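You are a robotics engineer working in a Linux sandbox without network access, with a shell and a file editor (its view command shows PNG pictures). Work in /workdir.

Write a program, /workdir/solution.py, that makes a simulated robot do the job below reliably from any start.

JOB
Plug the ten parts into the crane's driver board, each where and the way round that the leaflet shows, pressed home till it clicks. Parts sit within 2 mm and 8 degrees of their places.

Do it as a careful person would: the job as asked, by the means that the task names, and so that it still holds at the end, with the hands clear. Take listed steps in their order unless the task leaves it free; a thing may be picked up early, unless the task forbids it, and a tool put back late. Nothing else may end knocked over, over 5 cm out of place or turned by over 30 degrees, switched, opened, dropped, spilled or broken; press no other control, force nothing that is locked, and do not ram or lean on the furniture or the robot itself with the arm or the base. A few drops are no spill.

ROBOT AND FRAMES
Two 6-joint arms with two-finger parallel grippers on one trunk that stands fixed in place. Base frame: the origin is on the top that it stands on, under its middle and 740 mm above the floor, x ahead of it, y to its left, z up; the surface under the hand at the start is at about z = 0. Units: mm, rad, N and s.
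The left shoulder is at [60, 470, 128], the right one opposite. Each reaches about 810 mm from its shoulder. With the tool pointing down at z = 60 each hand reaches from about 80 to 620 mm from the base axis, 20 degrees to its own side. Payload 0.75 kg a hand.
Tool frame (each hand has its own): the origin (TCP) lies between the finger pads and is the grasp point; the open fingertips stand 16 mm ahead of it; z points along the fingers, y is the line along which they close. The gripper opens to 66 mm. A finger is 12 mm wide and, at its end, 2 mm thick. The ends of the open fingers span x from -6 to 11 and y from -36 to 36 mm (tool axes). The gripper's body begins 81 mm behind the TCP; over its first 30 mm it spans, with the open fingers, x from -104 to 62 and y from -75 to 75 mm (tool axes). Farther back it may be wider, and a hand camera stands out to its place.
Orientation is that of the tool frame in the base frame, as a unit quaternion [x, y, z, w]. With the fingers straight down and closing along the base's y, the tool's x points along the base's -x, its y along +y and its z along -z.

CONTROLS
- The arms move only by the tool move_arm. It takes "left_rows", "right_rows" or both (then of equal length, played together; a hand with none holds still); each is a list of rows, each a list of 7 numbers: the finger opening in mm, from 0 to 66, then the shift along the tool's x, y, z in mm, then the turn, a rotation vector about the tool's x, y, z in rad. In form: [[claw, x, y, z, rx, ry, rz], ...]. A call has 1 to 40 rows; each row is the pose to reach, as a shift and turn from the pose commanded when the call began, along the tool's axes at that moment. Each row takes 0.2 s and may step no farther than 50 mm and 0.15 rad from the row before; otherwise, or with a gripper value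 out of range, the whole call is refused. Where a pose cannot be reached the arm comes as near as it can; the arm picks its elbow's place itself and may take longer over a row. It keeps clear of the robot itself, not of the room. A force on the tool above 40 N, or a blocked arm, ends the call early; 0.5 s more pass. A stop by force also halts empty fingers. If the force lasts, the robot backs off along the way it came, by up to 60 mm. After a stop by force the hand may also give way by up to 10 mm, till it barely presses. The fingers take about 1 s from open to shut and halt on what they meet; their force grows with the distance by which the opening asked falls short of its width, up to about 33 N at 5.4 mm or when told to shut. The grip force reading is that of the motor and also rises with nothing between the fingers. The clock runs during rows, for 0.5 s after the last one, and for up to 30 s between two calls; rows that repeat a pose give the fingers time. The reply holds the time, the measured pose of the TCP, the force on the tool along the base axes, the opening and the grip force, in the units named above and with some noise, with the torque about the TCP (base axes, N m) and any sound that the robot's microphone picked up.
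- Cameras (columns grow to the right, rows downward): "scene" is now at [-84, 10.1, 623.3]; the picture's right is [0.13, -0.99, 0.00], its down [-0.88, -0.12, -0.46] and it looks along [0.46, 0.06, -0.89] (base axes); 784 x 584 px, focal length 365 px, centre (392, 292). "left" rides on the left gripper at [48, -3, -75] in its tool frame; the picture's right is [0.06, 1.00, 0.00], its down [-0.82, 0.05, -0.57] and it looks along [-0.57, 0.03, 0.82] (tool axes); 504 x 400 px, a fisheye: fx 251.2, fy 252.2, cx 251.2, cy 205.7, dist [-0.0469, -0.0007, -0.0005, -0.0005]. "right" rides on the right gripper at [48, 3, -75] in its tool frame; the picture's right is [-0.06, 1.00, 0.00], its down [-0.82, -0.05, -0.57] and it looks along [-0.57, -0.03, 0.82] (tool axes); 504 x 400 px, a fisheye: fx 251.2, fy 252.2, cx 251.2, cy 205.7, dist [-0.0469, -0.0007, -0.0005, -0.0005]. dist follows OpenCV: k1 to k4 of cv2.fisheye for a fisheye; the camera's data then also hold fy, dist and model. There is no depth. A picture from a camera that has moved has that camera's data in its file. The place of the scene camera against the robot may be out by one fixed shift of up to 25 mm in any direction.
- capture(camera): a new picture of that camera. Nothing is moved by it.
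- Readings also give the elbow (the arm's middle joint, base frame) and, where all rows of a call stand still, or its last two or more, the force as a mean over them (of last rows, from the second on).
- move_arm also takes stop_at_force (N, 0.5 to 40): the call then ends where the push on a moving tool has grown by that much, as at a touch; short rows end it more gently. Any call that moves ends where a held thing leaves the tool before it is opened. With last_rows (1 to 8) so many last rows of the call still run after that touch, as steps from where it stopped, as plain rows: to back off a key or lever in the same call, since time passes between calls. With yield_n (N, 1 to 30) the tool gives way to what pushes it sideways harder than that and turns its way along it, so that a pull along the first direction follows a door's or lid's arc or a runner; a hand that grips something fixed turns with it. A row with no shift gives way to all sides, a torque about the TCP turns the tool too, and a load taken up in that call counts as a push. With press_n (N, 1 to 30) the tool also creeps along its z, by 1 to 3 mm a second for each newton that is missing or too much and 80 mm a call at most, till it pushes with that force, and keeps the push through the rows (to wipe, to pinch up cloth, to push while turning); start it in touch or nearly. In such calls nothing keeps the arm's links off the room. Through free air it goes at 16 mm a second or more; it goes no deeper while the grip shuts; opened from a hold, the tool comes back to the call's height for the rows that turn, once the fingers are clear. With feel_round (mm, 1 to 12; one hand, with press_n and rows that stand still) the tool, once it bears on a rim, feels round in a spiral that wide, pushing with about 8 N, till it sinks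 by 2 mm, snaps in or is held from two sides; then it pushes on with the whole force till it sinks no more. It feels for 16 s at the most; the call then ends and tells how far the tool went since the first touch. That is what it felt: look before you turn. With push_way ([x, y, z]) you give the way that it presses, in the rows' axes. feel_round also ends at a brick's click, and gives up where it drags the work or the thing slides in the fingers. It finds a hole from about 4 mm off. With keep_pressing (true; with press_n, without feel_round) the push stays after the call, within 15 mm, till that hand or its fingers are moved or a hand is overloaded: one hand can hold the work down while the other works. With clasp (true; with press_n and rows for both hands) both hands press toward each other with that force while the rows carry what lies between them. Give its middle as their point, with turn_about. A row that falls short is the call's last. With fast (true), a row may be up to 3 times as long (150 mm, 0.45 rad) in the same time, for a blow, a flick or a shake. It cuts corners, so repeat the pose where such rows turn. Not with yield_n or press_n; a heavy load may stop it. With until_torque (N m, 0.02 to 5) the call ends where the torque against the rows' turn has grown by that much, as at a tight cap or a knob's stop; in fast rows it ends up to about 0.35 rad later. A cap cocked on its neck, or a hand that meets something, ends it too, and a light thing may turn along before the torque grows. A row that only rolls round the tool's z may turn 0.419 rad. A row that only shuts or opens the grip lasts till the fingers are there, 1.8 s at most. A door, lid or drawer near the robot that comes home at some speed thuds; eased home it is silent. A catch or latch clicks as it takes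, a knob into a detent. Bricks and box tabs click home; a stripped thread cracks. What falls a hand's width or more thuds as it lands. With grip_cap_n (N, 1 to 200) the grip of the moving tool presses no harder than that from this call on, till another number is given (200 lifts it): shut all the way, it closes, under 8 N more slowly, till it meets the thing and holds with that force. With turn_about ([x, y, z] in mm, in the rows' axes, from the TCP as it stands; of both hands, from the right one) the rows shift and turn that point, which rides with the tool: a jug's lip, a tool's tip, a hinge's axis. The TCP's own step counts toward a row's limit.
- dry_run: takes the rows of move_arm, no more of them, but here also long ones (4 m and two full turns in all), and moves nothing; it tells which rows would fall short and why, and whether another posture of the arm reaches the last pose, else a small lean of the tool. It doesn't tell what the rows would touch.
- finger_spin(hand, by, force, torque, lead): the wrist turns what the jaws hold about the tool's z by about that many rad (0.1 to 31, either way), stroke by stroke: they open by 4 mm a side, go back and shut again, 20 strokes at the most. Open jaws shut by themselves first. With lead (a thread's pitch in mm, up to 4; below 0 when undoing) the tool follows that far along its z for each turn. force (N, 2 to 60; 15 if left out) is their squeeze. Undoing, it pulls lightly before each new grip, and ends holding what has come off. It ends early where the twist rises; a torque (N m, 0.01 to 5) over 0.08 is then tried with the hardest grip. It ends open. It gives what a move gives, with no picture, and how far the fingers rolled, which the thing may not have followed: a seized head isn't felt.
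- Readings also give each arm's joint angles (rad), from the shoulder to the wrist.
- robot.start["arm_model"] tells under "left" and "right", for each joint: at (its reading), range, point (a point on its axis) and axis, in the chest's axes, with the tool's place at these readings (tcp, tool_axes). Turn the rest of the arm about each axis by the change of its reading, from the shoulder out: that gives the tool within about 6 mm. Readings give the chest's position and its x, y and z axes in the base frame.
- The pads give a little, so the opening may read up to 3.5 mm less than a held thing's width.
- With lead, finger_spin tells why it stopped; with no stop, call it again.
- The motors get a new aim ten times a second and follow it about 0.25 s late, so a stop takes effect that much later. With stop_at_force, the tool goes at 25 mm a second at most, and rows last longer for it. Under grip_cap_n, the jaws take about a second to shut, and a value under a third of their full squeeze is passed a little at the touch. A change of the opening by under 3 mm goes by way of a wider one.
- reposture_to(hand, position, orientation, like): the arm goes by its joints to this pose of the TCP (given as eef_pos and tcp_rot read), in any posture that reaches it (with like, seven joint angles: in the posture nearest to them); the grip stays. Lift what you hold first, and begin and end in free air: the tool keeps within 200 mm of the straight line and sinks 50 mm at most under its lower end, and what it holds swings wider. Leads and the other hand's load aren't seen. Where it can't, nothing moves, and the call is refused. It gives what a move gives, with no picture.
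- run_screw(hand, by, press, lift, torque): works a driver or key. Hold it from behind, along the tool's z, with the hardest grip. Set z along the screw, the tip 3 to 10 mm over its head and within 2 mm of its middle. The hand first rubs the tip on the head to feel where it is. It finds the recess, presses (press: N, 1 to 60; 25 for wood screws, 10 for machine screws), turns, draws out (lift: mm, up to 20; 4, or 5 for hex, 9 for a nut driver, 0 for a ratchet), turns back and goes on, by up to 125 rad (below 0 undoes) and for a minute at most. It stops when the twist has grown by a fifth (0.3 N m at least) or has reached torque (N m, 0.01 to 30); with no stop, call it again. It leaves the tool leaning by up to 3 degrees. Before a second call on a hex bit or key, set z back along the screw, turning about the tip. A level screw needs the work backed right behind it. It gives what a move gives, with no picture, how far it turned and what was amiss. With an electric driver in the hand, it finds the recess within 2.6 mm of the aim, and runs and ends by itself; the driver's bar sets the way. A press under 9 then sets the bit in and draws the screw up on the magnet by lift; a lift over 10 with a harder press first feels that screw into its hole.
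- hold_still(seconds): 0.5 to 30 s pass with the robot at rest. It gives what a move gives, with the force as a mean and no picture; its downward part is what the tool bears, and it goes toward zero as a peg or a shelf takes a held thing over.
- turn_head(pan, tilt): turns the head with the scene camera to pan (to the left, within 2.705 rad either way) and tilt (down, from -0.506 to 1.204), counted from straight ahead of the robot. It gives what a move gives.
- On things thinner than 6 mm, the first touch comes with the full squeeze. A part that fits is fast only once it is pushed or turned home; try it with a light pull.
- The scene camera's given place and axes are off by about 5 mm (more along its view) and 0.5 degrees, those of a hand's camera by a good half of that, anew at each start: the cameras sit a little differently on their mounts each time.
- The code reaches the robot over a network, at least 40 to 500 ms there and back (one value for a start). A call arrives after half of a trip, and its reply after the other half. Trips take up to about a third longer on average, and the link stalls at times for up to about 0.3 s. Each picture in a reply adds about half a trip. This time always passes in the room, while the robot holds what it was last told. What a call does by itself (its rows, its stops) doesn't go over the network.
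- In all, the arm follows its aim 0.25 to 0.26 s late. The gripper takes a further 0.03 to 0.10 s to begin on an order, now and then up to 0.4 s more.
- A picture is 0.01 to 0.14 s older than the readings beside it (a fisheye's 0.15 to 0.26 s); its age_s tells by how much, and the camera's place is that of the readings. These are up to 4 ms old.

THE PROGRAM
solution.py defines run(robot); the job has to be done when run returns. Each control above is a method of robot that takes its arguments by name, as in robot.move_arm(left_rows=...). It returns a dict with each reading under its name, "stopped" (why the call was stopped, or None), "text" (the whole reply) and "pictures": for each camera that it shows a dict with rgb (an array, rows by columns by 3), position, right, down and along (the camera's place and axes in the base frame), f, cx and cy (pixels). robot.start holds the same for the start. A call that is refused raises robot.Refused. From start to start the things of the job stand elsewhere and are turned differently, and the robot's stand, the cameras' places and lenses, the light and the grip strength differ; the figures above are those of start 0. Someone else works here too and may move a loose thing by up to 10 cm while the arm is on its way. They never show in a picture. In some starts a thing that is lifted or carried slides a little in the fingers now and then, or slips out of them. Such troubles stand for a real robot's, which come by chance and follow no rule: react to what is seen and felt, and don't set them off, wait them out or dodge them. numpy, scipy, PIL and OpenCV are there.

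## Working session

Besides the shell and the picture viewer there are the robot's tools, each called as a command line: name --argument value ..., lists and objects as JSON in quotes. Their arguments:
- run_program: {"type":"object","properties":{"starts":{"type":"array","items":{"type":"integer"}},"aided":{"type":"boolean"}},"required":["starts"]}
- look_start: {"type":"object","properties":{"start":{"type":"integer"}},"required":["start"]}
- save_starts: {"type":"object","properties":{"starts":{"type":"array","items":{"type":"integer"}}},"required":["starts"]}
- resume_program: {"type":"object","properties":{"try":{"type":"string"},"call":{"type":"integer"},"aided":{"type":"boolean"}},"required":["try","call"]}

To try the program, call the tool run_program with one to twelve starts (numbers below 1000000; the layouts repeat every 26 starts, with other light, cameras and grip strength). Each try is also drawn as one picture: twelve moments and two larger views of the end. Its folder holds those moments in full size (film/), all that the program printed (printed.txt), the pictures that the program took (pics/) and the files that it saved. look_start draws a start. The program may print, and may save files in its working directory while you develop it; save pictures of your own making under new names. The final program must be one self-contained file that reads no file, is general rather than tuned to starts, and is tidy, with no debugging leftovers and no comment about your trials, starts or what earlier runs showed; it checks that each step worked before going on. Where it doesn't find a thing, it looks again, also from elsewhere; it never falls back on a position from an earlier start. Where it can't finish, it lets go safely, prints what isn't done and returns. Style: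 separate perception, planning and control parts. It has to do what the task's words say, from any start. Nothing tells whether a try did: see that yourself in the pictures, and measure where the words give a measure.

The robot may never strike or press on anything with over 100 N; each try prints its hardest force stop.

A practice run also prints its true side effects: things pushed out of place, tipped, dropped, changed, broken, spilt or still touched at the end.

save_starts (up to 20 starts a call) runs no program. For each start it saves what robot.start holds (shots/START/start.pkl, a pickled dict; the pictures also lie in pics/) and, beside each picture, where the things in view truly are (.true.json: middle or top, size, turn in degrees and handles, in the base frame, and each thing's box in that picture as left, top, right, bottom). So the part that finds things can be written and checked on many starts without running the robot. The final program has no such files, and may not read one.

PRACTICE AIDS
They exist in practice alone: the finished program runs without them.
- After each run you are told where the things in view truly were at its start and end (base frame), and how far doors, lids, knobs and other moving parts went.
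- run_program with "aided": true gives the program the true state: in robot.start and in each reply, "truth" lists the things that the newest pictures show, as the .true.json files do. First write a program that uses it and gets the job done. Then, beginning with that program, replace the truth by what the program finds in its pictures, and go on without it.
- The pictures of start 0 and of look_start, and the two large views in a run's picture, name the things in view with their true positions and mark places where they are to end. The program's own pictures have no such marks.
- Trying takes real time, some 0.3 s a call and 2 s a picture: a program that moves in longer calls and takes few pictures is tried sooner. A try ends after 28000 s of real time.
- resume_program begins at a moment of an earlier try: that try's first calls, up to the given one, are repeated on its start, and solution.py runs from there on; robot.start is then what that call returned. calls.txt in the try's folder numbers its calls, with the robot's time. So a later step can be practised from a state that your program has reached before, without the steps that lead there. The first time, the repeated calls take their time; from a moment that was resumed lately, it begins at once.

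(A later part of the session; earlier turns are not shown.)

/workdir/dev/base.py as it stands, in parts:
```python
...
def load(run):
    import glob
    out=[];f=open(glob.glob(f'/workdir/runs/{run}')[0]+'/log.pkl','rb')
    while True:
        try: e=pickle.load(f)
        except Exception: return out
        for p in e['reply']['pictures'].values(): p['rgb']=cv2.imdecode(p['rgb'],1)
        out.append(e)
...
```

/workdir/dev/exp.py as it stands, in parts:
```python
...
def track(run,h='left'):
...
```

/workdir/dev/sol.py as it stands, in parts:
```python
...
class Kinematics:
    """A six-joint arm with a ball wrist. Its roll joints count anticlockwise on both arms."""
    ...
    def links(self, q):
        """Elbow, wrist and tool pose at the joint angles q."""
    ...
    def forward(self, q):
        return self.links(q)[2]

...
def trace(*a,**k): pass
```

run_program --starts '[0,2,3,4,5,7,8,9,10,15]'

```text
start 0: the program ran to its end; ended at 765 s after 484 calls; force stops 0; side effects: none; picture: runs/014_start0/film.png
truly, at the start (base frame, mm): processor module middle [412.0, 52.0, 15.0], turned 108.0 degrees; amplifier module middle [145.0, 26.0, 12.0], turned 148.0 degrees; amplifier module middle [446.0, -176.0, 9.0], turned 158.0 degrees; display module middle [324.0, -89.0, 14.0], turned 149.0 degrees; plug-in relay middle [109.0, -29.0, 14.0], turned -169.0 degrees; plug-in relay middle [240.0, -12.0, 14.0], turned -170.0 degrees; flat fuse middle [552.0, -124.0, 3.0], turned 122.0 degrees; short terminal plug middle [352.0, 68.0, 17.0], turned 143.0 degrees; long terminal plug middle [285.0, -177.0, 7.0], turned 4.0 degrees; speed knob middle [327.0, -19.0, 14.0], turned 12.0 degrees; blue club t-shirt middle [305.0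, -315.0, 31.0], its own corners (two of the hem, then the upper outer ends) [[301.0, -311.0, 31.0], [307.0, -329.0, 1.0], [326.0, -258.0, 1.0], [361.0, -409.0, 1.0]], the middle of its top edge [373.0, -320.0, 2.0], 19% lying open; antistatic parts board middle [360.0, -35.0, 6.0], turned -90.0 degrees; socketed circuit board middle [360.0, 225.0, 17.0], turned -90.0 degrees; leaflet middle [601.0, 189.0, 133.0], turned -89.0 degrees
truly, at the end (base frame, mm): processor module middle [332.0, 286.0, 29.0], turned -90.0 degrees; amplifier module middle [332.0, 203.0, 32.0], turned -90.0 degrees; amplifier module middle [332.0, 237.0, 32.0], turned -90.0 degrees; display module middle [360.0, 159.0, 28.0], turned -90.0 degrees; plug-in relay middle [396.0, 199.0, 34.0], turned 90.0 degrees; plug-in relay middle [396.0, 231.0, 34.0], turned -90.0 degrees; flat fuse middle [402.0, 267.0, 30.0], turned 92.0 degrees; short terminal plug middle [402.0, 301.0, 31.0], turned 90.0 degrees; long terminal plug middle [404.0, 157.0, 31.0], turned 90.0 degrees; speed knob middle [318.0, 157.0, 34.0], turned 39.0 degrees; blue club t-shirt middle [305.0, -315.0, 31.0], its own corners (two of the hem, then the upper outer ends) [[301.0, -311.0, 31.0], [307.0, -329.0, 1.0], [326.0, -258.0, 1.0], [361.0, -409.0, 1.0]], the middle of its top edge [373.0, -320.0, 2.0], 19% lying open; socketed circuit board middle [360.0, 225.0, 17.0], turned -90.0 degrees; leaflet middle [601.0, 189.0, 133.0], turned -89.0 degrees; antistatic parts board middle [361.0, -36.0, 6.0], turned -90.0 degrees; yellow duster middle [285.0, 758.0, 16.0], its own corners [[377.0, 855.0, 18.0], [365.0, 799.0, 16.0], [195.0, 679.0, 1.0], [239.0, 832.0, 1.0]], 33% lying open
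seated 10 cpu 36

start 2: the program ran to its end; ended at 836 s after 524 calls; force stops 0; side effects: none; picture: runs/014_start2/film.png
truly, at the start (base frame, mm): processor module middle [405.0, -48.0, 15.0], turned 14.0 degrees; amplifier module middle [194.0, 35.0, 12.0], turned -147.0 degrees; amplifier module middle [220.0, -165.0, 12.0], turned -168.0 degrees; display module middle [126.0, -93.0, 8.0], turned -142.0 degrees; plug-in relay middle [265.0, -189.0, 20.0], turned 33.0 degrees; plug-in relay middle [393.0, -143.0, 20.0], turned -89.0 degrees; flat fuse middle [242.0, -31.0, 6.0], turned -165.0 degrees; short terminal plug middle [412.0, -237.0, 11.0], turned 16.0 degrees; long terminal plug middle [310.0, 20.0, 17.0], turned -151.0 degrees; speed knob middle [306.0, -30.0, 14.0], turned 79.0 degrees; socketed circuit board middle [360.0, 175.0, 17.0], turned -90.0 degrees; leaflet middle [605.0, 100.0, 133.0], turned -94.0 degrees; antistatic parts board middle [360.0, -85.0, 6.0], turned -90.0 degrees; blue club t-shirt middle [305.0, -365.0, 31.0], its own corners (two of the hem, then the upper outer ends) [[301.0, -361.0, 31.0], [307.0, -379.0, 1.0], [326.0, -308.0, 1.0], [361.0, -459.0, 1.0]], the middle of its top edge [374.0, -369.0, 2.0], 19% lying open
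truly, at the end (base frame, mm): processor module middle [332.0, 236.0, 29.0], turned -90.0 degrees; amplifier module middle [332.0, 153.0, 32.0], turned -90.0 degrees; amplifier module middle [332.0, 187.0, 32.0], turned -90.0 degrees; display module middle [360.0, 109.0, 28.0], turned -89.0 degrees; plug-in relay middle [396.0, 181.0, 34.0], turned 90.0 degrees; plug-in relay middle [396.0, 149.0, 34.0], turned 90.0 degrees; flat fuse middle [402.0, 217.0, 30.0], turned 89.0 degrees; short terminal plug middle [402.0, 251.0, 31.0], turned 90.0 degrees; long terminal plug middle [404.0, 107.0, 31.0], turned 90.0 degrees; speed knob middle [318.0, 107.0, 34.0], turned 108.0 degrees; blue club t-shirt middle [305.0, -365.0, 31.0], its own corners (two of the hem, then the upper outer ends) [[301.0, -361.0, 31.0], [307.0, -379.0, 1.0], [326.0, -308.0, 1.0], [361.0, -459.0, 1.0]], the middle of its top edge [374.0, -369.0, 2.0], 19% lying open; socketed circuit board middle [360.0, 175.0, 17.0], turned -90.0 degrees; antistatic parts board middle [360.0, -85.0, 6.0], turned -90.0 degrees; yellow duster middle [285.0, 708.0, 16.0], its own corners [[376.0, 805.0, 18.0], [364.0, 749.0, 16.0], [195.0, 629.0, 1.0], [239.0, 782.0, 1.0]], 33% lying open; blue bench towel middle [145.0, 740.0, 16.0], its own corners [[125.0, 735.0, 1.0], [77.0, 663.0, 2.0], [191.0, 650.0, 1.0], [194.0, 891.0, 1.0]], 39% lying open; leaflet middle [605.0, 100.0, 133.0], turned -94.0 degrees
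seated 10 cpu 39

start 3: the program ran to its end; ended at 968 s after 621 calls; force stops 0; side effects: none; picture: runs/014_start3/film.png
truly, at the start (base frame, mm): processor module middle [184.0, -63.0, 9.0], turned 47.0 degrees; amplifier module middle [250.0, -281.0, 11.0], turned -92.0 degrees; amplifier module middle [478.0, -50.0, 12.0], turned -92.0 degrees; display module middle [194.0, -138.0, 8.0], turned -33.0 degrees; plug-in relay middle [327.0, -93.0, 20.0], turned 160.0 degrees; plug-in relay middle [396.0, -1.0, 16.0], turned 176.0 degrees; flat fuse middle [254.0, -14.0, 7.0], turned -158.0 degrees; short terminal plug middle [452.0, -269.0, 7.0], turned -102.0 degrees; long terminal plug middle [387.0, -156.0, 17.0], turned 171.0 degrees; speed knob middle [479.0, -127.0, 11.0], turned -179.0 degrees; antistatic parts board middle [360.0, -135.0, 6.0], turned -90.0 degrees; socketed circuit board middle [360.0, 125.0, 17.0], turned -90.0 degrees; blue club t-shirt middle [305.0, -415.0, 31.0], its own corners (two of the hem, then the upper outer ends) [[301.0, -411.0, 31.0], [307.0, -429.0, 1.0], [326.0, -358.0, 1.0], [361.0, -509.0, 1.0]], the middle of its top edge [374.0, -419.0, 2.0], 19% lying open; leaflet middle [622.0, 88.0, 133.0], turned -87.0 degrees
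truly, at the end (base frame, mm): processor module middle [332.0, 186.0, 29.0], turned -90.0 degrees; amplifier module middle [332.0, 103.0, 32.0], turned -90.0 degrees; amplifier module middle [332.0, 137.0, 32.0], turned -90.0 degrees; display module middle [360.0, 59.0, 28.0], turned -90.0 degrees; plug-in relay middle [327.0, -93.0, 20.0], turned 160.0 degrees; plug-in relay middle [396.0, 131.0, 34.0], turned 90.0 degrees; flat fuse middle [402.0, 167.0, 30.0], turned 90.0 degrees; short terminal plug middle [402.0, 201.0, 31.0], turned -90.0 degrees; long terminal plug middle [404.0, 57.0, 31.0], turned -90.0 degrees; speed knob middle [479.0, -127.0, 11.0], turned -178.0 degrees; antistatic parts board middle [360.0, -135.0, 6.0], turned -90.0 degrees; socketed circuit board middle [360.0, 125.0, 17.0], turned -90.0 degrees; yellow duster middle [285.0, 658.0, 16.0], its own corners [[376.0, 755.0, 18.0], [364.0, 699.0, 16.0], [195.0, 579.0, 1.0], [239.0, 732.0, 1.0]], 33% lying open; blue club t-shirt middle [305.0, -415.0, 31.0], its own corners (two of the hem, then the upper outer ends) [[301.0, -411.0, 31.0], [307.0, -429.0, 1.0], [326.0, -358.0, 1.0], [361.0, -509.0, 1.0]], the middle of its top edge [374.0, -419.0, 2.0], 19% lying open; leaflet middle [622.0, 88.0, 133.0], turned -87.0 degrees
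K1: the plug-in relay is not home
call limit
seated 8 cpu 49

start 4: the program ran to its end; ended at 865 s after 572 calls; force stops 0; side effects: none; picture: runs/014_start4/film.png
truly, at the start (base frame, mm): processor module middle [77.0, -27.0, 9.0], turned -75.0 degrees; amplifier module middle [278.0, -170.0, 9.0], turned 129.0 degrees; amplifier module middle [383.0, -88.0, 18.0], turned 129.0 degrees; display module middle [244.0, 37.0, 14.0], turned -106.0 degrees; plug-in relay middle [264.0, -22.0, 20.0], turned -172.0 degrees; plug-in relay middle [409.0, 35.0, 20.0], turned -113.0 degrees; flat fuse middle [438.0, -52.0, 3.0], turned -117.0 degrees; short terminal plug middle [438.0, 188.0, 11.0], turned -100.0 degrees; long terminal plug middle [416.0, -160.0, 14.0], turned -64.0 degrees; speed knob middle [239.0, 87.0, 12.0], turned 83.0 degrees; blue club t-shirt middle [255.0, -315.0, 31.0], its own corners (two of the hem, then the upper outer ends) [[251.0, -311.0, 31.0], [257.0, -329.0, 1.0], [276.0, -258.0, 1.0], [311.0, -409.0, 1.0]], the middle of its top edge [324.0, -319.0, 2.0], 19% lying open; antistatic parts board middle [310.0, -35.0, 6.0], turned -90.0 degrees; socketed circuit board middle [310.0, 225.0, 17.0], turned -90.0 degrees; leaflet middle [577.0, 77.0, 133.0], turned -91.0 degrees
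truly, at the end (base frame, mm): processor module middle [77.0, -27.0, 9.0], turned -75.0 degrees; amplifier module middle [282.0, 203.0, 32.0], turned -91.0 degrees; amplifier module middle [282.0, 237.0, 32.0], turned -91.0 degrees; display module middle [310.0, 159.0, 28.0], turned -90.0 degrees; plug-in relay middle [346.0, 199.0, 34.0], turned -91.0 degrees; plug-in relay middle [346.0, 231.0, 34.0], turned -91.0 degrees; flat fuse middle [333.0, 267.0, 21.0], turned 89.0 degrees; short terminal plug middle [352.0, 301.0, 31.0], turned -92.0 degrees; long terminal plug middle [354.0, 157.0, 31.0], turned 90.0 degrees; speed knob middle [268.0, 157.0, 34.0], turned 116.0 degrees; blue club t-shirt middle [255.0, -315.0, 31.0], its own corners (two of the hem, then the upper outer ends) [[251.0, -311.0, 31.0], [257.0, -329.0, 1.0], [276.0, -258.0, 1.0], [311.0, -409.0, 1.0]], the middle of its top edge [324.0, -319.0, 2.0], 19% lying open; socketed circuit board middle [310.0, 225.0, 17.0], turned -90.0 degrees; antistatic parts board middle [310.0, -35.0, 6.0], turned -90.0 degrees; yellow duster middle [235.0, 758.0, 16.0], its own corners [[326.0, 855.0, 18.0], [314.0, 799.0, 16.0], [144.0, 679.0, 1.0], [189.0, 832.0, 1.0]], 33% lying open; leaflet middle [577.0, 77.0, 133.0], turned -91.0 degrees
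CPU: the fingers met something beside the processor module
CPU: the fingers met something beside the processor module
CPU: the left arm did not get where it was sent
SLEW: the left arm did not get where it was sent
FUSE: the flat fuse does not sit in the fingers as it should
FUSE: the flat fuse does not sit in the fingers as it should
FUSE: the flat fuse is not home
Not done: no processor module is plugged into CPU.
Not done: no flat fuse is plugged into FUSE.
seated 8 cpu 41

start 5: the program ran to its end; ended at 743 s after 504 calls; force stops 0; side effects: none; picture: runs/014_start5/film.png
truly, at the start (base frame, mm): processor module middle [486.0, -51.0, 9.0], turned -100.0 degrees; amplifier module middle [208.0, 48.0, 12.0], turned -72.0 degrees; amplifier module middle [439.0, -237.0, 12.0], turned 159.0 degrees; display module middle [290.0, -188.0, 8.0], turned -19.0 degrees; plug-in relay middle [540.0, -110.0, 14.0], turned 178.0 degrees; plug-in relay middle [463.0, 99.0, 7.0], turned -146.0 degrees; flat fuse middle [404.0, -25.0, 9.0], turned -112.0 degrees; short terminal plug middle [393.0, 52.0, 17.0], turned 123.0 degrees; long terminal plug middle [135.0, -43.0, 11.0], turned -36.0 degrees; speed knob middle [319.0, -87.0, 14.0], turned 138.0 degrees; antistatic parts board middle [360.0, -35.0, 6.0], turned -90.0 degrees; socketed circuit board middle [360.0, 225.0, 17.0], turned -90.0 degrees; blue club t-shirt middle [305.0, -315.0, 31.0], its own corners (two of the hem, then the upper outer ends) [[301.0, -311.0, 31.0], [307.0, -329.0, 1.0], [326.0, -258.0, 1.0], [361.0, -409.0, 1.0]], the middle of its top edge [373.0, -320.0, 2.0], 19% lying open; leaflet middle [623.0, 165.0, 133.0], turned -90.0 degrees
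truly, at the end (base frame, mm): processor module middle [332.0, 286.0, 29.0], turned -90.0 degrees; amplifier module middle [332.0, 237.0, 32.0], turned -90.0 degrees; amplifier module middle [332.0, 203.0, 32.0], turned -89.0 degrees; display module middle [360.0, 159.0, 28.0], turned -89.0 degrees; plug-in relay middle [396.0, 231.0, 34.0], turned -90.0 degrees; plug-in relay middle [396.0, 199.0, 34.0], turned -90.0 degrees; flat fuse middle [402.0, 267.0, 30.0], turned 90.0 degrees; short terminal plug middle [402.0, 301.0, 31.0], turned 90.0 degrees; long terminal plug middle [404.0, 157.0, 31.0], turned -90.0 degrees; speed knob middle [318.0, 157.0, 34.0], turned 169.0 degrees; blue club t-shirt middle [305.0, -315.0, 31.0], its own corners (two of the hem, then the upper outer ends) [[301.0, -311.0, 31.0], [307.0, -329.0, 1.0], [326.0, -258.0, 1.0], [361.0, -409.0, 1.0]], the middle of its top edge [373.0, -320.0, 2.0], 19% lying open; socketed circuit board middle [360.0, 225.0, 17.0], turned -90.0 degrees; antistatic parts board middle [360.0, -36.0, 6.0], turned -90.0 degrees; leaflet middle [623.0, 165.0, 133.0], turned -90.0 degrees; yellow duster middle [285.0, 758.0, 16.0], its own corners [[377.0, 855.0, 18.0], [365.0, 799.0, 16.0], [195.0, 679.0, 1.0], [239.0, 832.0, 1.0]], 33% lying open
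seated 10 cpu 36

start 7: the program ran to its end; ended at 723 s after 509 calls; force stops 0; side effects: none; picture: runs/014_start7/film.png
truly, at the start (base frame, mm): processor module middle [459.0, -208.0, 9.0], turned -132.0 degrees; amplifier module middle [315.0, -91.0, 18.0], turned 68.0 degrees; amplifier module middle [208.0, -125.0, 12.0], turned -90.0 degrees; display module middle [304.0, -156.0, 11.0], turned 136.0 degrees; plug-in relay middle [258.0, 69.0, 20.0], turned 87.0 degrees; plug-in relay middle [401.0, -124.0, 20.0], turned -24.0 degrees; flat fuse middle [326.0, 60.0, 9.0], turned -44.0 degrees; short terminal plug middle [224.0, -38.0, 11.0], turned 7.0 degrees; long terminal plug middle [169.0, -52.0, 11.0], turned -21.0 degrees; speed knob middle [404.0, 77.0, 14.0], turned 12.0 degrees; antistatic parts board middle [360.0, -35.0, 6.0], turned -90.0 degrees; socketed circuit board middle [360.0, 225.0, 17.0], turned -90.0 degrees; blue club t-shirt middle [305.0, -315.0, 31.0], its own corners (two of the hem, then the upper outer ends) [[301.0, -311.0, 31.0], [307.0, -329.0, 1.0], [326.0, -258.0, 1.0], [361.0, -409.0, 1.0]], the middle of its top edge [373.0, -320.0, 2.0], 19% lying open; leaflet middle [614.0, 107.0, 133.0], turned -94.0 degrees
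truly, at the end (base frame, mm): processor module middle [331.0, 286.0, 29.0], turned -90.0 degrees; amplifier module middle [331.0, 237.0, 32.0], turned -91.0 degrees; amplifier module middle [331.0, 203.0, 32.0], turned -90.0 degrees; display module middle [360.0, 159.0, 28.0], turned -90.0 degrees; plug-in relay middle [395.0, 200.0, 34.0], turned 90.0 degrees; plug-in relay middle [395.0, 232.0, 34.0], turned 90.0 degrees; flat fuse middle [401.0, 268.0, 30.0], turned 90.0 degrees; short terminal plug middle [401.0, 302.0, 31.0], turned 90.0 degrees; long terminal plug middle [404.0, 158.0, 31.0], turned -90.0 degrees; speed knob middle [318.0, 157.0, 34.0], turned 27.0 degrees; blue club t-shirt middle [305.0, -315.0, 31.0], its own corners (two of the hem, then the upper outer ends) [[301.0, -311.0, 32.0], [307.0, -329.0, 1.0], [326.0, -258.0, 1.0], [361.0, -409.0, 1.0]], the middle of its top edge [373.0, -320.0, 2.0], 19% lying open; socketed circuit board middle [359.0, 225.0, 17.0], turned -90.0 degrees; antistatic parts board middle [360.0, -35.0, 6.0], turned -90.0 degrees; yellow duster middle [285.0, 758.0, 16.0], its own corners [[377.0, 855.0, 18.0], [365.0, 799.0, 16.0], [195.0, 679.0, 1.0], [239.0, 832.0, 1.0]], 33% lying open; leaflet middle [614.0, 107.0, 133.0], turned -94.0 degrees
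seated 10 cpu 38

start 8: the program ran to its end; ended at 693 s after 454 calls; force stops 0; side effects: none; picture: runs/014_start8/film.png
truly, at the start (base frame, mm): processor module middle [217.0, 30.0, 9.0], turned 166.0 degrees; amplifier module middle [376.0, 12.0, 18.0], turned -152.0 degrees; amplifier module middle [464.0, -205.0, 12.0], turned 90.0 degrees; display module middle [456.0, -114.0, 14.0], turned -67.0 degrees; plug-in relay middle [219.0, -64.0, 14.0], turned -9.0 degrees; plug-in relay middle [276.0, 30.0, 20.0], turned 83.0 degrees; flat fuse middle [359.0, -169.0, 3.0], turned 28.0 degrees; short terminal plug middle [495.0, -62.0, 11.0], turned 44.0 degrees; long terminal plug middle [355.0, -54.0, 17.0], turned 122.0 degrees; speed knob middle [446.0, 79.0, 14.0], turned 32.0 degrees; antistatic parts board middle [360.0, -35.0, 6.0], turned -90.0 degrees; socketed circuit board middle [360.0, 225.0, 17.0], turned -90.0 degrees; blue club t-shirt middle [305.0, -315.0, 31.0], its own corners (two of the hem, then the upper outer ends) [[301.0, -311.0, 31.0], [307.0, -329.0, 1.0], [326.0, -258.0, 1.0], [361.0, -409.0, 1.0]], the middle of its top edge [374.0, -319.0, 2.0], 19% lying open; leaflet middle [624.0, 122.0, 133.0], turned -91.0 degrees
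truly, at the end (base frame, mm): processor module middle [332.0, 286.0, 29.0], turned -90.0 degrees; amplifier module middle [332.0, 203.0, 32.0], turned -89.0 degrees; amplifier module middle [332.0, 237.0, 32.0], turned -89.0 degrees; display module middle [360.0, 159.0, 28.0], turned -90.0 degrees; plug-in relay middle [396.0, 231.0, 34.0], turned 90.0 degrees; plug-in relay middle [396.0, 199.0, 34.0], turned 90.0 degrees; flat fuse middle [402.0, 267.0, 30.0], turned 91.0 degrees; short terminal plug middle [402.0, 301.0, 31.0], turned 90.0 degrees; long terminal plug middle [404.0, 157.0, 31.0], turned 90.0 degrees; speed knob middle [318.0, 157.0, 34.0], turned 61.0 degrees; blue club t-shirt middle [305.0, -315.0, 31.0], its own corners (two of the hem, then the upper outer ends) [[301.0, -311.0, 31.0], [307.0, -329.0, 1.0], [326.0, -258.0, 1.0], [361.0, -409.0, 1.0]], the middle of its top edge [374.0, -319.0, 2.0], 19% lying open; socketed circuit board middle [360.0, 225.0, 17.0], turned -90.0 degrees; antistatic parts board middle [360.0, -35.0, 6.0], turned -90.0 degrees; yellow duster middle [285.0, 758.0, 16.0], its own corners [[376.0, 855.0, 18.0], [364.0, 799.0, 16.0], [194.0, 679.0, 1.0], [239.0, 832.0, 1.0]], 33% lying open; leaflet middle [624.0, 122.0, 133.0], turned -91.0 degrees
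5 V: the fingers met something beside the short terminal plug
seated 10 cpu 32

start 9: the program ran to its end; ended at 970 s after 511 calls; force stops 0; side effects: none; picture: runs/014_start9/film.png
truly, at the start (base frame, mm): processor module middle [366.0, -56.0, 15.0], turned 111.0 degrees; amplifier module middle [351.0, -188.0, 18.0], turned -150.0 degrees; amplifier module middle [221.0, -197.0, 12.0], turned -103.0 degrees; display module middle [289.0, -279.0, 8.0], turned -106.0 degrees; plug-in relay middle [158.0, -282.0, 14.0], turned 1.0 degrees; plug-in relay middle [396.0, -126.0, 20.0], turned 5.0 degrees; flat fuse middle [433.0, -190.0, 9.0], turned -156.0 degrees; short terminal plug middle [222.0, -95.0, 11.0], turned 91.0 degrees; long terminal plug middle [467.0, 95.0, 11.0], turned 167.0 degrees; speed knob middle [367.0, -280.0, 8.0], turned 140.0 degrees; socketed circuit board middle [360.0, 125.0, 17.0], turned -90.0 degrees; blue club t-shirt middle [305.0, -415.0, 31.0], its own corners (two of the hem, then the upper outer ends) [[301.0, -411.0, 31.0], [307.0, -429.0, 1.0], [326.0, -358.0, 1.0], [361.0, -509.0, 1.0]], the middle of its top edge [373.0, -420.0, 2.0], 19% lying open; antistatic parts board middle [360.0, -135.0, 6.0], turned -90.0 degrees; leaflet middle [615.0, 27.0, 133.0], turned -90.0 degrees
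truly, at the end (base frame, mm): processor module middle [332.0, 186.0, 29.0], turned -90.0 degrees; amplifier module middle [332.0, 137.0, 32.0], turned -90.0 degrees; amplifier module middle [332.0, 103.0, 32.0], turned -90.0 degrees; display module middle [360.0, 59.0, 28.0], turned -90.0 degrees; plug-in relay middle [396.0, 99.0, 34.0], turned 90.0 degrees; plug-in relay middle [396.0, 131.0, 34.0], turned 90.0 degrees; flat fuse middle [402.0, 167.0, 30.0], turned 90.0 degrees; short terminal plug middle [402.0, 201.0, 31.0], turned 90.0 degrees; long terminal plug middle [404.0, 57.0, 31.0], turned 90.0 degrees; speed knob middle [318.0, 57.0, 34.0], turned -107.0 degrees; blue club t-shirt middle [305.0, -415.0, 31.0], its own corners (two of the hem, then the upper outer ends) [[301.0, -411.0, 31.0], [307.0, -429.0, 1.0], [326.0, -358.0, 1.0], [361.0, -509.0, 1.0]], the middle of its top edge [373.0, -420.0, 2.0], 19% lying open; socketed circuit board middle [360.0, 125.0, 17.0], turned -90.0 degrees; antistatic parts board middle [361.0, -134.0, 6.0], turned -90.0 degrees; yellow duster middle [285.0, 658.0, 16.0], its own corners [[377.0, 755.0, 18.0], [365.0, 699.0, 16.0], [195.0, 579.0, 1.0], [239.0, 732.0, 1.0]], 33% lying open; blue bench towel middle [145.0, 690.0, 16.0], its own corners [[126.0, 685.0, 1.0], [77.0, 613.0, 2.0], [191.0, 600.0, 1.0], [194.0, 841.0, 1.0]], 39% lying open
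seated 10 cpu 35

start 10: the program ran to its end; ended at 675 s after 479 calls; force stops 0; side effects: none; picture: runs/014_start10/film.png
truly, at the start (base frame, mm): processor module middle [313.0, -5.0, 15.0], turned -91.0 degrees; amplifier module middle [146.0, -33.0, 12.0], turned 33.0 degrees; amplifier module middle [458.0, 66.0, 18.0], turned -92.0 degrees; display module middle [242.0, -100.0, 11.0], turned 74.0 degrees; plug-in relay middle [455.0, -247.0, 14.0], turned -47.0 degrees; plug-in relay middle [445.0, 0.0, 20.0], turned -162.0 degrees; flat fuse middle [224.0, 27.0, 3.0], turned 128.0 degrees; short terminal plug middle [275.0, 89.0, 11.0], turned 41.0 degrees; long terminal plug middle [495.0, -25.0, 11.0], turned 141.0 degrees; speed knob middle [491.0, -194.0, 8.0], turned 22.0 degrees; antistatic parts board middle [360.0, -35.0, 6.0], turned -90.0 degrees; socketed circuit board middle [360.0, 225.0, 17.0], turned -90.0 degrees; blue club t-shirt middle [305.0, -315.0, 31.0], its own corners (two of the hem, then the upper outer ends) [[301.0, -311.0, 31.0], [307.0, -329.0, 1.0], [326.0, -258.0, 1.0], [361.0, -409.0, 1.0]], the middle of its top edge [374.0, -319.0, 2.0], 19% lying open; leaflet middle [628.0, 131.0, 133.0], turned -89.0 degrees
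truly, at the end (base frame, mm): processor module middle [331.0, 286.0, 29.0], turned -90.0 degrees; amplifier module middle [331.0, 203.0, 32.0], turned -90.0 degrees; amplifier module middle [331.0, 237.0, 32.0], turned -90.0 degrees; display module middle [359.0, 159.0, 28.0], turned -90.0 degrees; plug-in relay middle [395.0, 231.0, 34.0], turned 90.0 degrees; plug-in relay middle [395.0, 199.0, 34.0], turned -90.0 degrees; flat fuse middle [401.0, 267.0, 30.0], turned 91.0 degrees; short terminal plug middle [401.0, 301.0, 31.0], turned 90.0 degrees; long terminal plug middle [403.0, 157.0, 31.0], turned -90.0 degrees; speed knob middle [317.0, 157.0, 34.0], turned 100.0 degrees; blue club t-shirt middle [305.0, -315.0, 31.0], its own corners (two of the hem, then the upper outer ends) [[301.0, -311.0, 31.0], [307.0, -329.0, 1.0], [326.0, -258.0, 1.0], [361.0, -409.0, 1.0]], the middle of its top edge [374.0, -319.0, 2.0], 19% lying open; socketed circuit board middle [359.0, 225.0, 17.0], turned -90.0 degrees; antistatic parts board middle [360.0, -35.0, 6.0], turned -90.0 degrees; yellow duster middle [285.0, 758.0, 16.0], its own corners [[376.0, 855.0, 18.0], [364.0, 799.0, 16.0], [194.0, 679.0, 1.0], [239.0, 832.0, 1.0]], 33% lying open; leaflet middle [628.0, 131.0, 133.0], turned -89.0 degrees
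SERVOS: the long terminal plug is not where it was
SERVOS: the fingers met something beside the long terminal plug
seated 10 cpu 37

start 15: the program ran to its end; ended at 761 s after 530 calls; force stops 0; side effects: none; picture: runs/014_start15/film.png
truly, at the start (base frame, mm): processor module middle [223.0, 53.0, 15.0], turned -21.0 degrees; amplifier module middle [181.0, -104.0, 12.0], turned -22.0 degrees; amplifier module middle [307.0, -158.0, 15.0], turned -55.0 degrees; display module middle [341.0, 49.0, 14.0], turned 69.0 degrees; plug-in relay middle [428.0, 122.0, 14.0], turned -135.0 degrees; plug-in relay middle [207.0, -12.0, 20.0], turned -110.0 degrees; flat fuse middle [89.0, -79.0, 3.0], turned -117.0 degrees; short terminal plug middle [416.0, 4.0, 17.0], turned 160.0 degrees; long terminal plug middle [434.0, -130.0, 13.0], turned 150.0 degrees; speed knob middle [225.0, -183.0, 8.0], turned 110.0 degrees; socketed circuit board middle [310.0, 225.0, 17.0], turned -90.0 degrees; antistatic parts board middle [310.0, -35.0, 6.0], turned -90.0 degrees; leaflet middle [558.0, 179.0, 133.0], turned -89.0 degrees; blue club t-shirt middle [255.0, -315.0, 31.0], its own corners (two of the hem, then the upper outer ends) [[251.0, -311.0, 31.0], [257.0, -329.0, 1.0], [276.0, -258.0, 1.0], [311.0, -409.0, 1.0]], the middle of its top edge [324.0, -319.0, 2.0], 19% lying open
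truly, at the end (base frame, mm): processor module middle [282.0, 286.0, 29.0], turned -90.0 degrees; amplifier module middle [282.0, 203.0, 32.0], turned -91.0 degrees; amplifier module middle [282.0, 237.0, 32.0], turned -90.0 degrees; display module middle [310.0, 159.0, 28.0], turned -90.0 degrees; plug-in relay middle [346.0, 231.0, 34.0], turned -90.0 degrees; plug-in relay middle [346.0, 199.0, 34.0], turned -90.0 degrees; flat fuse middle [352.0, 267.0, 30.0], turned 90.0 degrees; short terminal plug middle [352.0, 301.0, 31.0], turned 89.0 degrees; long terminal plug middle [354.0, 157.0, 31.0], turned -90.0 degrees; speed knob middle [156.0, 49.0, 9.0], turned -170.0 degrees; blue club t-shirt middle [255.0, -315.0, 31.0], its own corners (two of the hem, then the upper outer ends) [[251.0, -311.0, 31.0], [257.0, -329.0, 1.0], [276.0, -258.0, 1.0], [311.0, -409.0, 1.0]], the middle of its top edge [324.0, -319.0, 2.0], 19% lying open; socketed circuit board middle [310.0, 225.0, 17.0], turned -90.0 degrees; leaflet middle [558.0, 179.0, 133.0], turned -89.0 degrees; antistatic parts board middle [310.0, -35.0, 6.0], turned -90.0 degrees; yellow duster middle [235.0, 758.0, 16.0], its own corners [[326.0, 855.0, 18.0], [314.0, 799.0, 16.0], [144.0, 679.0, 1.0], [189.0, 832.0, 1.0]], 33% lying open
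SPEED: the speed knob does not go in
SPEED: the speed knob is not square in the fingers, which are 15 mm apart
SPEED: the speed knob is not square in the fingers, which are 15 mm apart
Not done: no speed knob is plugged into SPEED.
seated 9 cpu 40
```

```bash
cd /workdir
git init -q . 2>/dev/null; printf 'runs\nshots\n*.pkl\n__pycache__\nstart0\n' > .gitignore; git add -A >/dev/null 2>&1; git commit -qm "after 014" 2>&1 | tail -1
cat > tr <<'EOF'
#!/bin/bash
# ./tr run from to [all]
awk -v a=$2 -v b=$3 '{n=($1=="!!")?$2:$1} n+0>=a && n+0<=b' /workdir/runs/$1/trace.txt | if [ -z "$4" ]; then grep -vE "lower|glide| board | press |released"; else cat; fi | cut -c1-${W:-140}
EOF
chmod +x tr; ./tr 014_start4 37 110; grep -n PRINT runs/014_*/trace.txt | cut -d: -f1,3- | cut -c6-70
```

```text
bash: line 108: git: command not found
37 71s cal right 36 0.40
37 71s ===== CPU cpu 6
44 91s examine processor module left [68 -36.0 8.0] [71 -27.2 9.3] [-0.00 0.00 1.00] 0.64 0.39
44 91s plan left final [0.00 0.00 1.00] w 44 along [0.00 -0.26 -0.97] [-0.25 -0.07 -0.97]
46 101s hover [-0.45 0.36 0.04] 0.03 0.90
   !! 48 left hand out of reach, approached as far as the arm can: row 3 (row 3: the arm would meet the robot's body; short by 8.0 mm and 0.
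   !! 49 left hand out of reach, approached as far as the arm can: row 1 (row 1: the arm would meet the robot's body; short by 6.0 mm and 0.
51 108s at grasp [2.32 -3.4 -8.4] 8.7
51 108s PRINT CPU: the fingers met something beside the processor module
60 130s examine processor module left [68 -36.0 8.0] [71 -27.1 9.3] [-0.00 0.00 1.00] 0.64 0.37
60 130s plan left final [0.00 0.00 1.00] w 44 along [0.00 -0.26 -0.97] [-0.25 -0.06 -0.97]
62 139s hover [-0.57 0.08 -0.07] 0.19 0.89
   !! 64 left hand out of reach, approached as far as the arm can: row 3 (row 3: the arm would meet the robot's body; short by 8.0 mm and 0.
   !! 65 left hand out of reach, approached as far as the arm can: row 3 (row 3: the arm would meet the robot's body; short by 6.0 mm and 0.
   !! 66 left hand out of reach, approached as far as the arm can: row 1 (row 1: the arm would meet the robot's body; short by 9.0 mm and 0.
68 148s at grasp [6.2 -1.02 -22.4] 23.3
68 148s PRINT CPU: the fingers met something beside the processor module
73 160s PRINT CPU: the left arm did not get where it was sent
75 163s ===== SLEW cpu 9
81 174s examine amplifier module right [368 -88 8.0] [369 -88 14.7] [-0.00 -0.00 1.00] 0.45 0.43
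81 174s plan left final [0.00 0.00 1.00] w 17 along [-0.26 0.00 -0.97] [0.17 -0.20 -0.97]
83 180s PRINT SLEW: the left arm did not get where it was sent
91 192s examine amplifier module right [370 -88 8.0] [370 -88 15.3] [-0.00 0.00 1.00] 0.43 0.47
91 192s plan left final [0.00 0.00 1.00] w 17 along [-0.26 0.00 -0.97] [0.16 -0.20 -0.97]
96 202s examine amplifier module left [380 -84 15.3] [377 -86 18.4] [0.00 -0.00 1.00] 0.52 0.42
96 202s plan left [320 32.0 17.7] [-0.00 0.00 1.00] w 17 along [-0.50 0.00 -0.87] [0.32 -0.38 -0.87]
98 205s hover [-0.14 0.02 -0.06] 0.60 0.60
103 211s at grasp [0.30 -0.50 0.28] -0.39
106 214s held 16.1 [-0.05 -0.92 -0.01] 0.49 [0.34 -1.05 -1.70] 1.33 0.52
014_start10/trace.txt:269 385s PRINT SERVOS: the long terminal pl
014_start10/trace.txt:291 420s PRINT SERVOS: the fingers met some
014_start15/trace.txt:489 696s PRINT SPEED: the speed knob does n
014_start15/trace.txt:511 731s PRINT SPEED: the speed knob is not
014_start15/trace.txt:527 755s PRINT SPEED: the speed knob is not
014_start15/trace.txt:530 761s PRINT Not done: no speed knob is p
014_start3/trace.txt:538 845s PRINT K1: the plug-in relay is not 
014_start4/trace.txt:51 108s PRINT CPU: the fingers met something
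014_start4/trace.txt:68 148s PRINT CPU: the fingers met something
014_start4/trace.txt:73 160s PRINT CPU: the left arm did not get 
014_start4/trace.txt:83 180s PRINT SLEW: the left arm did not get
014_start4/trace.txt:277 459s PRINT FUSE: the flat fuse does not 
014_start4/trace.txt:307 502s PRINT FUSE: the flat fuse does not 
014_start4/trace.txt:362 578s PRINT FUSE: the flat fuse is not ho
014_start4/trace.txt:572 865s PRINT Not done: no processor module
014_start4/trace.txt:572 865s PRINT Not done: no flat fuse is plu
014_start8/trace.txt:267 426s PRINT 5 V: the fingers met somethin
```

```bash
cd /workdir; mkdir -p bak; cp -r src bak/src014; grep -h '!!' runs/014_*/trace.txt | sed -E 's/[0-9.]+/N/g' | cut -c1-330 | sort | uniq -c | sort -rn | head -8; grep -c '!!' runs/014_*/trace.txt | xargs; grep '!!' runs/014_start4/trace.txt | cut -c1-220 | sed -n '6,12p'; grep -l dry_run runs/*/calls.txt; cat > /tmp/t.py <<'EOF'
from exp import *
K=Kinematics(base.load('014_start4')[0]['reply'],'left')
for t in track('014_start4'):
    if 45<=t['n']<=56: e,w,T=K.links(t['q']); print(t['n'],T[:3,3],T[:3,0],T[:3,2],w.round(),((t['aim']-t['q'])*1e3).round(),(K.forward(t['aim'])-T)[:3,3].round())
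print([k for k in t['r']])
EOF
./py /tmp/t.py
```

```text
      5    !! N left hand out of reach, approached as far as the arm can: row N (row N: the arm would meet the robot's body; short by N mm and N rad)
runs/014_start0/trace.txt:0 runs/014_start10/trace.txt:0 runs/014_start15/trace.txt:0 runs/014_start2/trace.txt:0 runs/014_start3/trace.txt:0 runs/014_start4/trace.txt:5 runs/014_start5/trace.txt:0 runs/014_start7/trace.txt:0 runs/014_start8/trace.txt:0 runs/014_start9/trace.txt:0
runs/005_start0/calls.txt
45 [ 77.6 -33.4  52.4] [-0.92 -0.29  0.27] [-0.25 -0.1  -0.96] [128. -13. 245.] [-2. 12. -4. -8. -7.  4.] [-2. -2. -5.]
47 [ 77.6 -33.8  52.4] [-0.92 -0.29  0.27] [-0.25 -0.1  -0.96] [128. -14. 245.] [ -1.  12.  -3. -10.  -5.   6.] [-2. -1. -5.]
48 [ 77.7 -35.8  42.9] [-0.92 -0.29  0.27] [-0.25 -0.11 -0.96] [127. -14. 235.] [ -2.  18.  29. -16. -42.  17.] [ -3.   2. -16.]
49 [ 77.6 -35.6  42.6] [-0.92 -0.29  0.27] [-0.25 -0.11 -0.96] [127. -14. 235.] [ -2.  47.  30. -14. -28.  17.] [ -4.   8. -31.]
50 [ 76.6 -34.6  34.6] [-0.92 -0.29  0.27] [-0.25 -0.11 -0.96] [126. -13. 227.] [ -1.  53.  17. -12. -18.   8.] [ -3.   7. -31.]
51 [ 78.4 -37.7  30.5] [-0.92 -0.29  0.26] [-0.24 -0.12 -0.96] [126. -14. 223.] [ -1.  52.  18. -12. -22.   7.] [ -3.   7. -30.]
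52 [ 78.4 -37.6  29.1] [-0.92 -0.29  0.26] [-0.24 -0.12 -0.96] [126. -14. 222.] [ -1.  49.  18. -12. -21.   9.] [ -3.   7. -29.]
53 [ 78.1 -40.8  74.7] [-0.92 -0.29  0.27] [-0.24 -0.13 -0.96] [126. -14. 267.] [  0.  11.   5. -11.  -6.   5.] [-2.  0. -7.]
54 [292.1 377.5 150.1] [-0.92  0.39  0.01] [-0.02 -0.03 -1.  ] [296. 383. 350.] [-29.   2.  22.  51. -10. -37.] [-3.  4. -7.]
56 [102.4  -5.6  76.8] [ 0.31  0.57 -0.76] [-0.37 -0.66 -0.65] [177. 127. 207.] [ -6.  61.   1. -28. -13.  33.] [ -2.   1. -27.]
['stopped', 'text', 'time_s', 'left_eef_pos', 'left_tcp_rot', 'left_ft_force', 'left_wrist_torque', 'left_grip_width', 'left_gripper_force', 'left_joint angles', 'left_elbow', 'right_eef_pos', 'right_tcp_rot', 'right_ft_force', 'right_wrist_torque', 'right_grip_width', 'right_gripper_force', 'right_joint angles', 'right_elbow', "left joints allow a turn about the tool's z of", 'chest position', 'chest axes', 'head pan, tilt', 'pictures']
```

```bash
cd /workdir; ./py dev/ev.py 014_start4:255-362 014_start15:425-527; ./tr 014_start4 255 362 | grep -v hover; ./tr 014_start15 425 527 | grep -vE "hover|peck"
```

```text
255 427s seat [-0.05 -0.14 0.51] 0.98 0.57 -0.05
255 427s ===== FUSE cpu 22
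261 436s examine flat fuse right [420 -52 8.0] [426 -53 0.20] [-0.00 1.00 -0.00] 0.97 0.15
261 436s plan left final [0.00 0.00 1.00] w 19 along [0.00 -0.71 -0.71] [0.64 -0.31 -0.71]
266 446s examine flat fuse left [430 -48.6 8.0] [432 -50 3.9] [-0.00 1.00 -0.00] 1.02 0.15
266 446s plan left final [0.00 0.00 1.00] w 19 along [0.00 -0.71 -0.71] [0.63 -0.32 -0.71]
274 455s at grasp [-1.76 0.60 -0.33] 1.53
277 459s held 18.0 [-0.13 -0.88 -0.02] -0.05 [-0.10 -0.89 -0.10] 0.33 -0.05
277 459s PRINT FUSE: the flat fuse does not sit in the fingers as it should
283 466s put [-0.05 -1.67 0.13]
291 479s examine flat fuse right [420 -54 8.0] [426 -55 0.94] [-0.00 1.00 0.00] 0.90 0.16
291 479s plan left final [0.00 0.00 1.00] w 19 along [0.00 -0.71 -0.71] [0.63 -0.32 -0.71]
296 489s examine flat fuse left [430 -49.5 8.0] [432 -53 4.2] [0.00 1.00 -0.00] 1.06 0.15
296 489s plan left final [0.00 0.00 1.00] w 19 along [0.00 -0.71 -0.71] [0.63 -0.33 -0.71]
304 499s at grasp [-1.47 -0.40 -1.09] 1.86
307 502s held 18.0 [0.25 -1.09 0.01] -0.09 [0.26 -1.10 -0.02] 0.26 -0.09
307 502s PRINT FUSE: the flat fuse does not sit in the fingers as it should
314 510s put [0.90 -0.10 0.00]
322 524s examine flat fuse right [420 -54 8.0] [427 -55 0.16] [-0.00 1.00 0.00] 0.97 0.16
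322 524s plan left final [0.00 0.00 1.00] w 19 along [0.00 -0.71 -0.71] [0.63 -0.32 -0.71]
327 534s examine flat fuse left [431 -51 8.0] [433 -53 5.3] [-0.00 1.00 -0.00] 0.95 0.15
327 534s plan left final [0.00 0.00 1.00] w 19 along [0.00 -0.71 -0.71] [0.63 -0.33 -0.71]
335 543s at grasp [-1.11 -0.68 -0.09] 0.86
338 547s held 18.0 [0.72 -1.26 0.08] -0.01 [3.3 -1.27 1.49] 20.3 0.26
340 552s held 18.0 [0.18 -0.01 0.01] 1.07 [-0.13 0.43 -0.20] 24.0 1.25
347 561s peck [0.00 0.00] [0.39 -0.76 -4.8] 0
360 576s pressed on top 0
362 578s seat [-0.07 -0.01 3.1] 1.05 -0.79 -0.79
362 578s PRINT FUSE: the flat fuse is not home
428 606s put [-0.47 0.50 0.60]
435 619s examine speed knob left [152 50 9.3] [154 52 8.3] [0.03 0.02 1.00] 0.70 0.29
435 619s plan left final [-0.00 0.00 1.00] w 19 along [0.00 0.00 -1.00] [0.02 0.02 -1.00]
442 628s at grasp [-1.49 0.28 -1.64] 1.59
445 631s held 17.8 [-1.44 -0.06 -0.12] 0.71 [-1.48 -0.45 0.02] 2.67 0.75
447 633s held 17.6 [0.13 -0.38 0.02] 0.48 [2.35 0.15 -3.1] 5.9 0.48
463 656s held 17.6 [0.77 0.32 0.04] 0.43 [1.31 0.65 -1.01] 1.70 0.43
477 676s held 17.6 [-0.19 0.13 0.03] 0.45 [-0.52 0.49 0.52] 1.49 0.47
489 696s PRINT SPEED: the speed knob does not go in
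495 703s put [-0.34 0.42 1.38]
503 716s examine speed knob left [154 48.0 8.0] [155 53 8.2] [-0.00 0.00 1.00] 0.69 0.34
503 716s plan left final [-0.00 -0.01 1.00] w 19 along [0.00 0.00 -1.00] [-0.00 0.00 -1.00]
510 730s at grasp [-0.06 1.33 -0.12] 0.11
511 731s PRINT SPEED: the speed knob is not square in the fingers, which are 15 mm apart
519 745s examine speed knob left [156 48.0 8.0] [155 51 7.1] [-0.18 -0.00 0.98] 0.73 0.34
519 745s plan left final [0.00 0.01 1.00] w 19 along [0.00 0.00 -1.00] [-0.17 -0.04 -0.98]
526 754s at grasp [0.34 -0.71 -1.00] 1.06
527 755s PRINT SPEED: the speed knob is not square in the fingers, which are 15 mm apart
```

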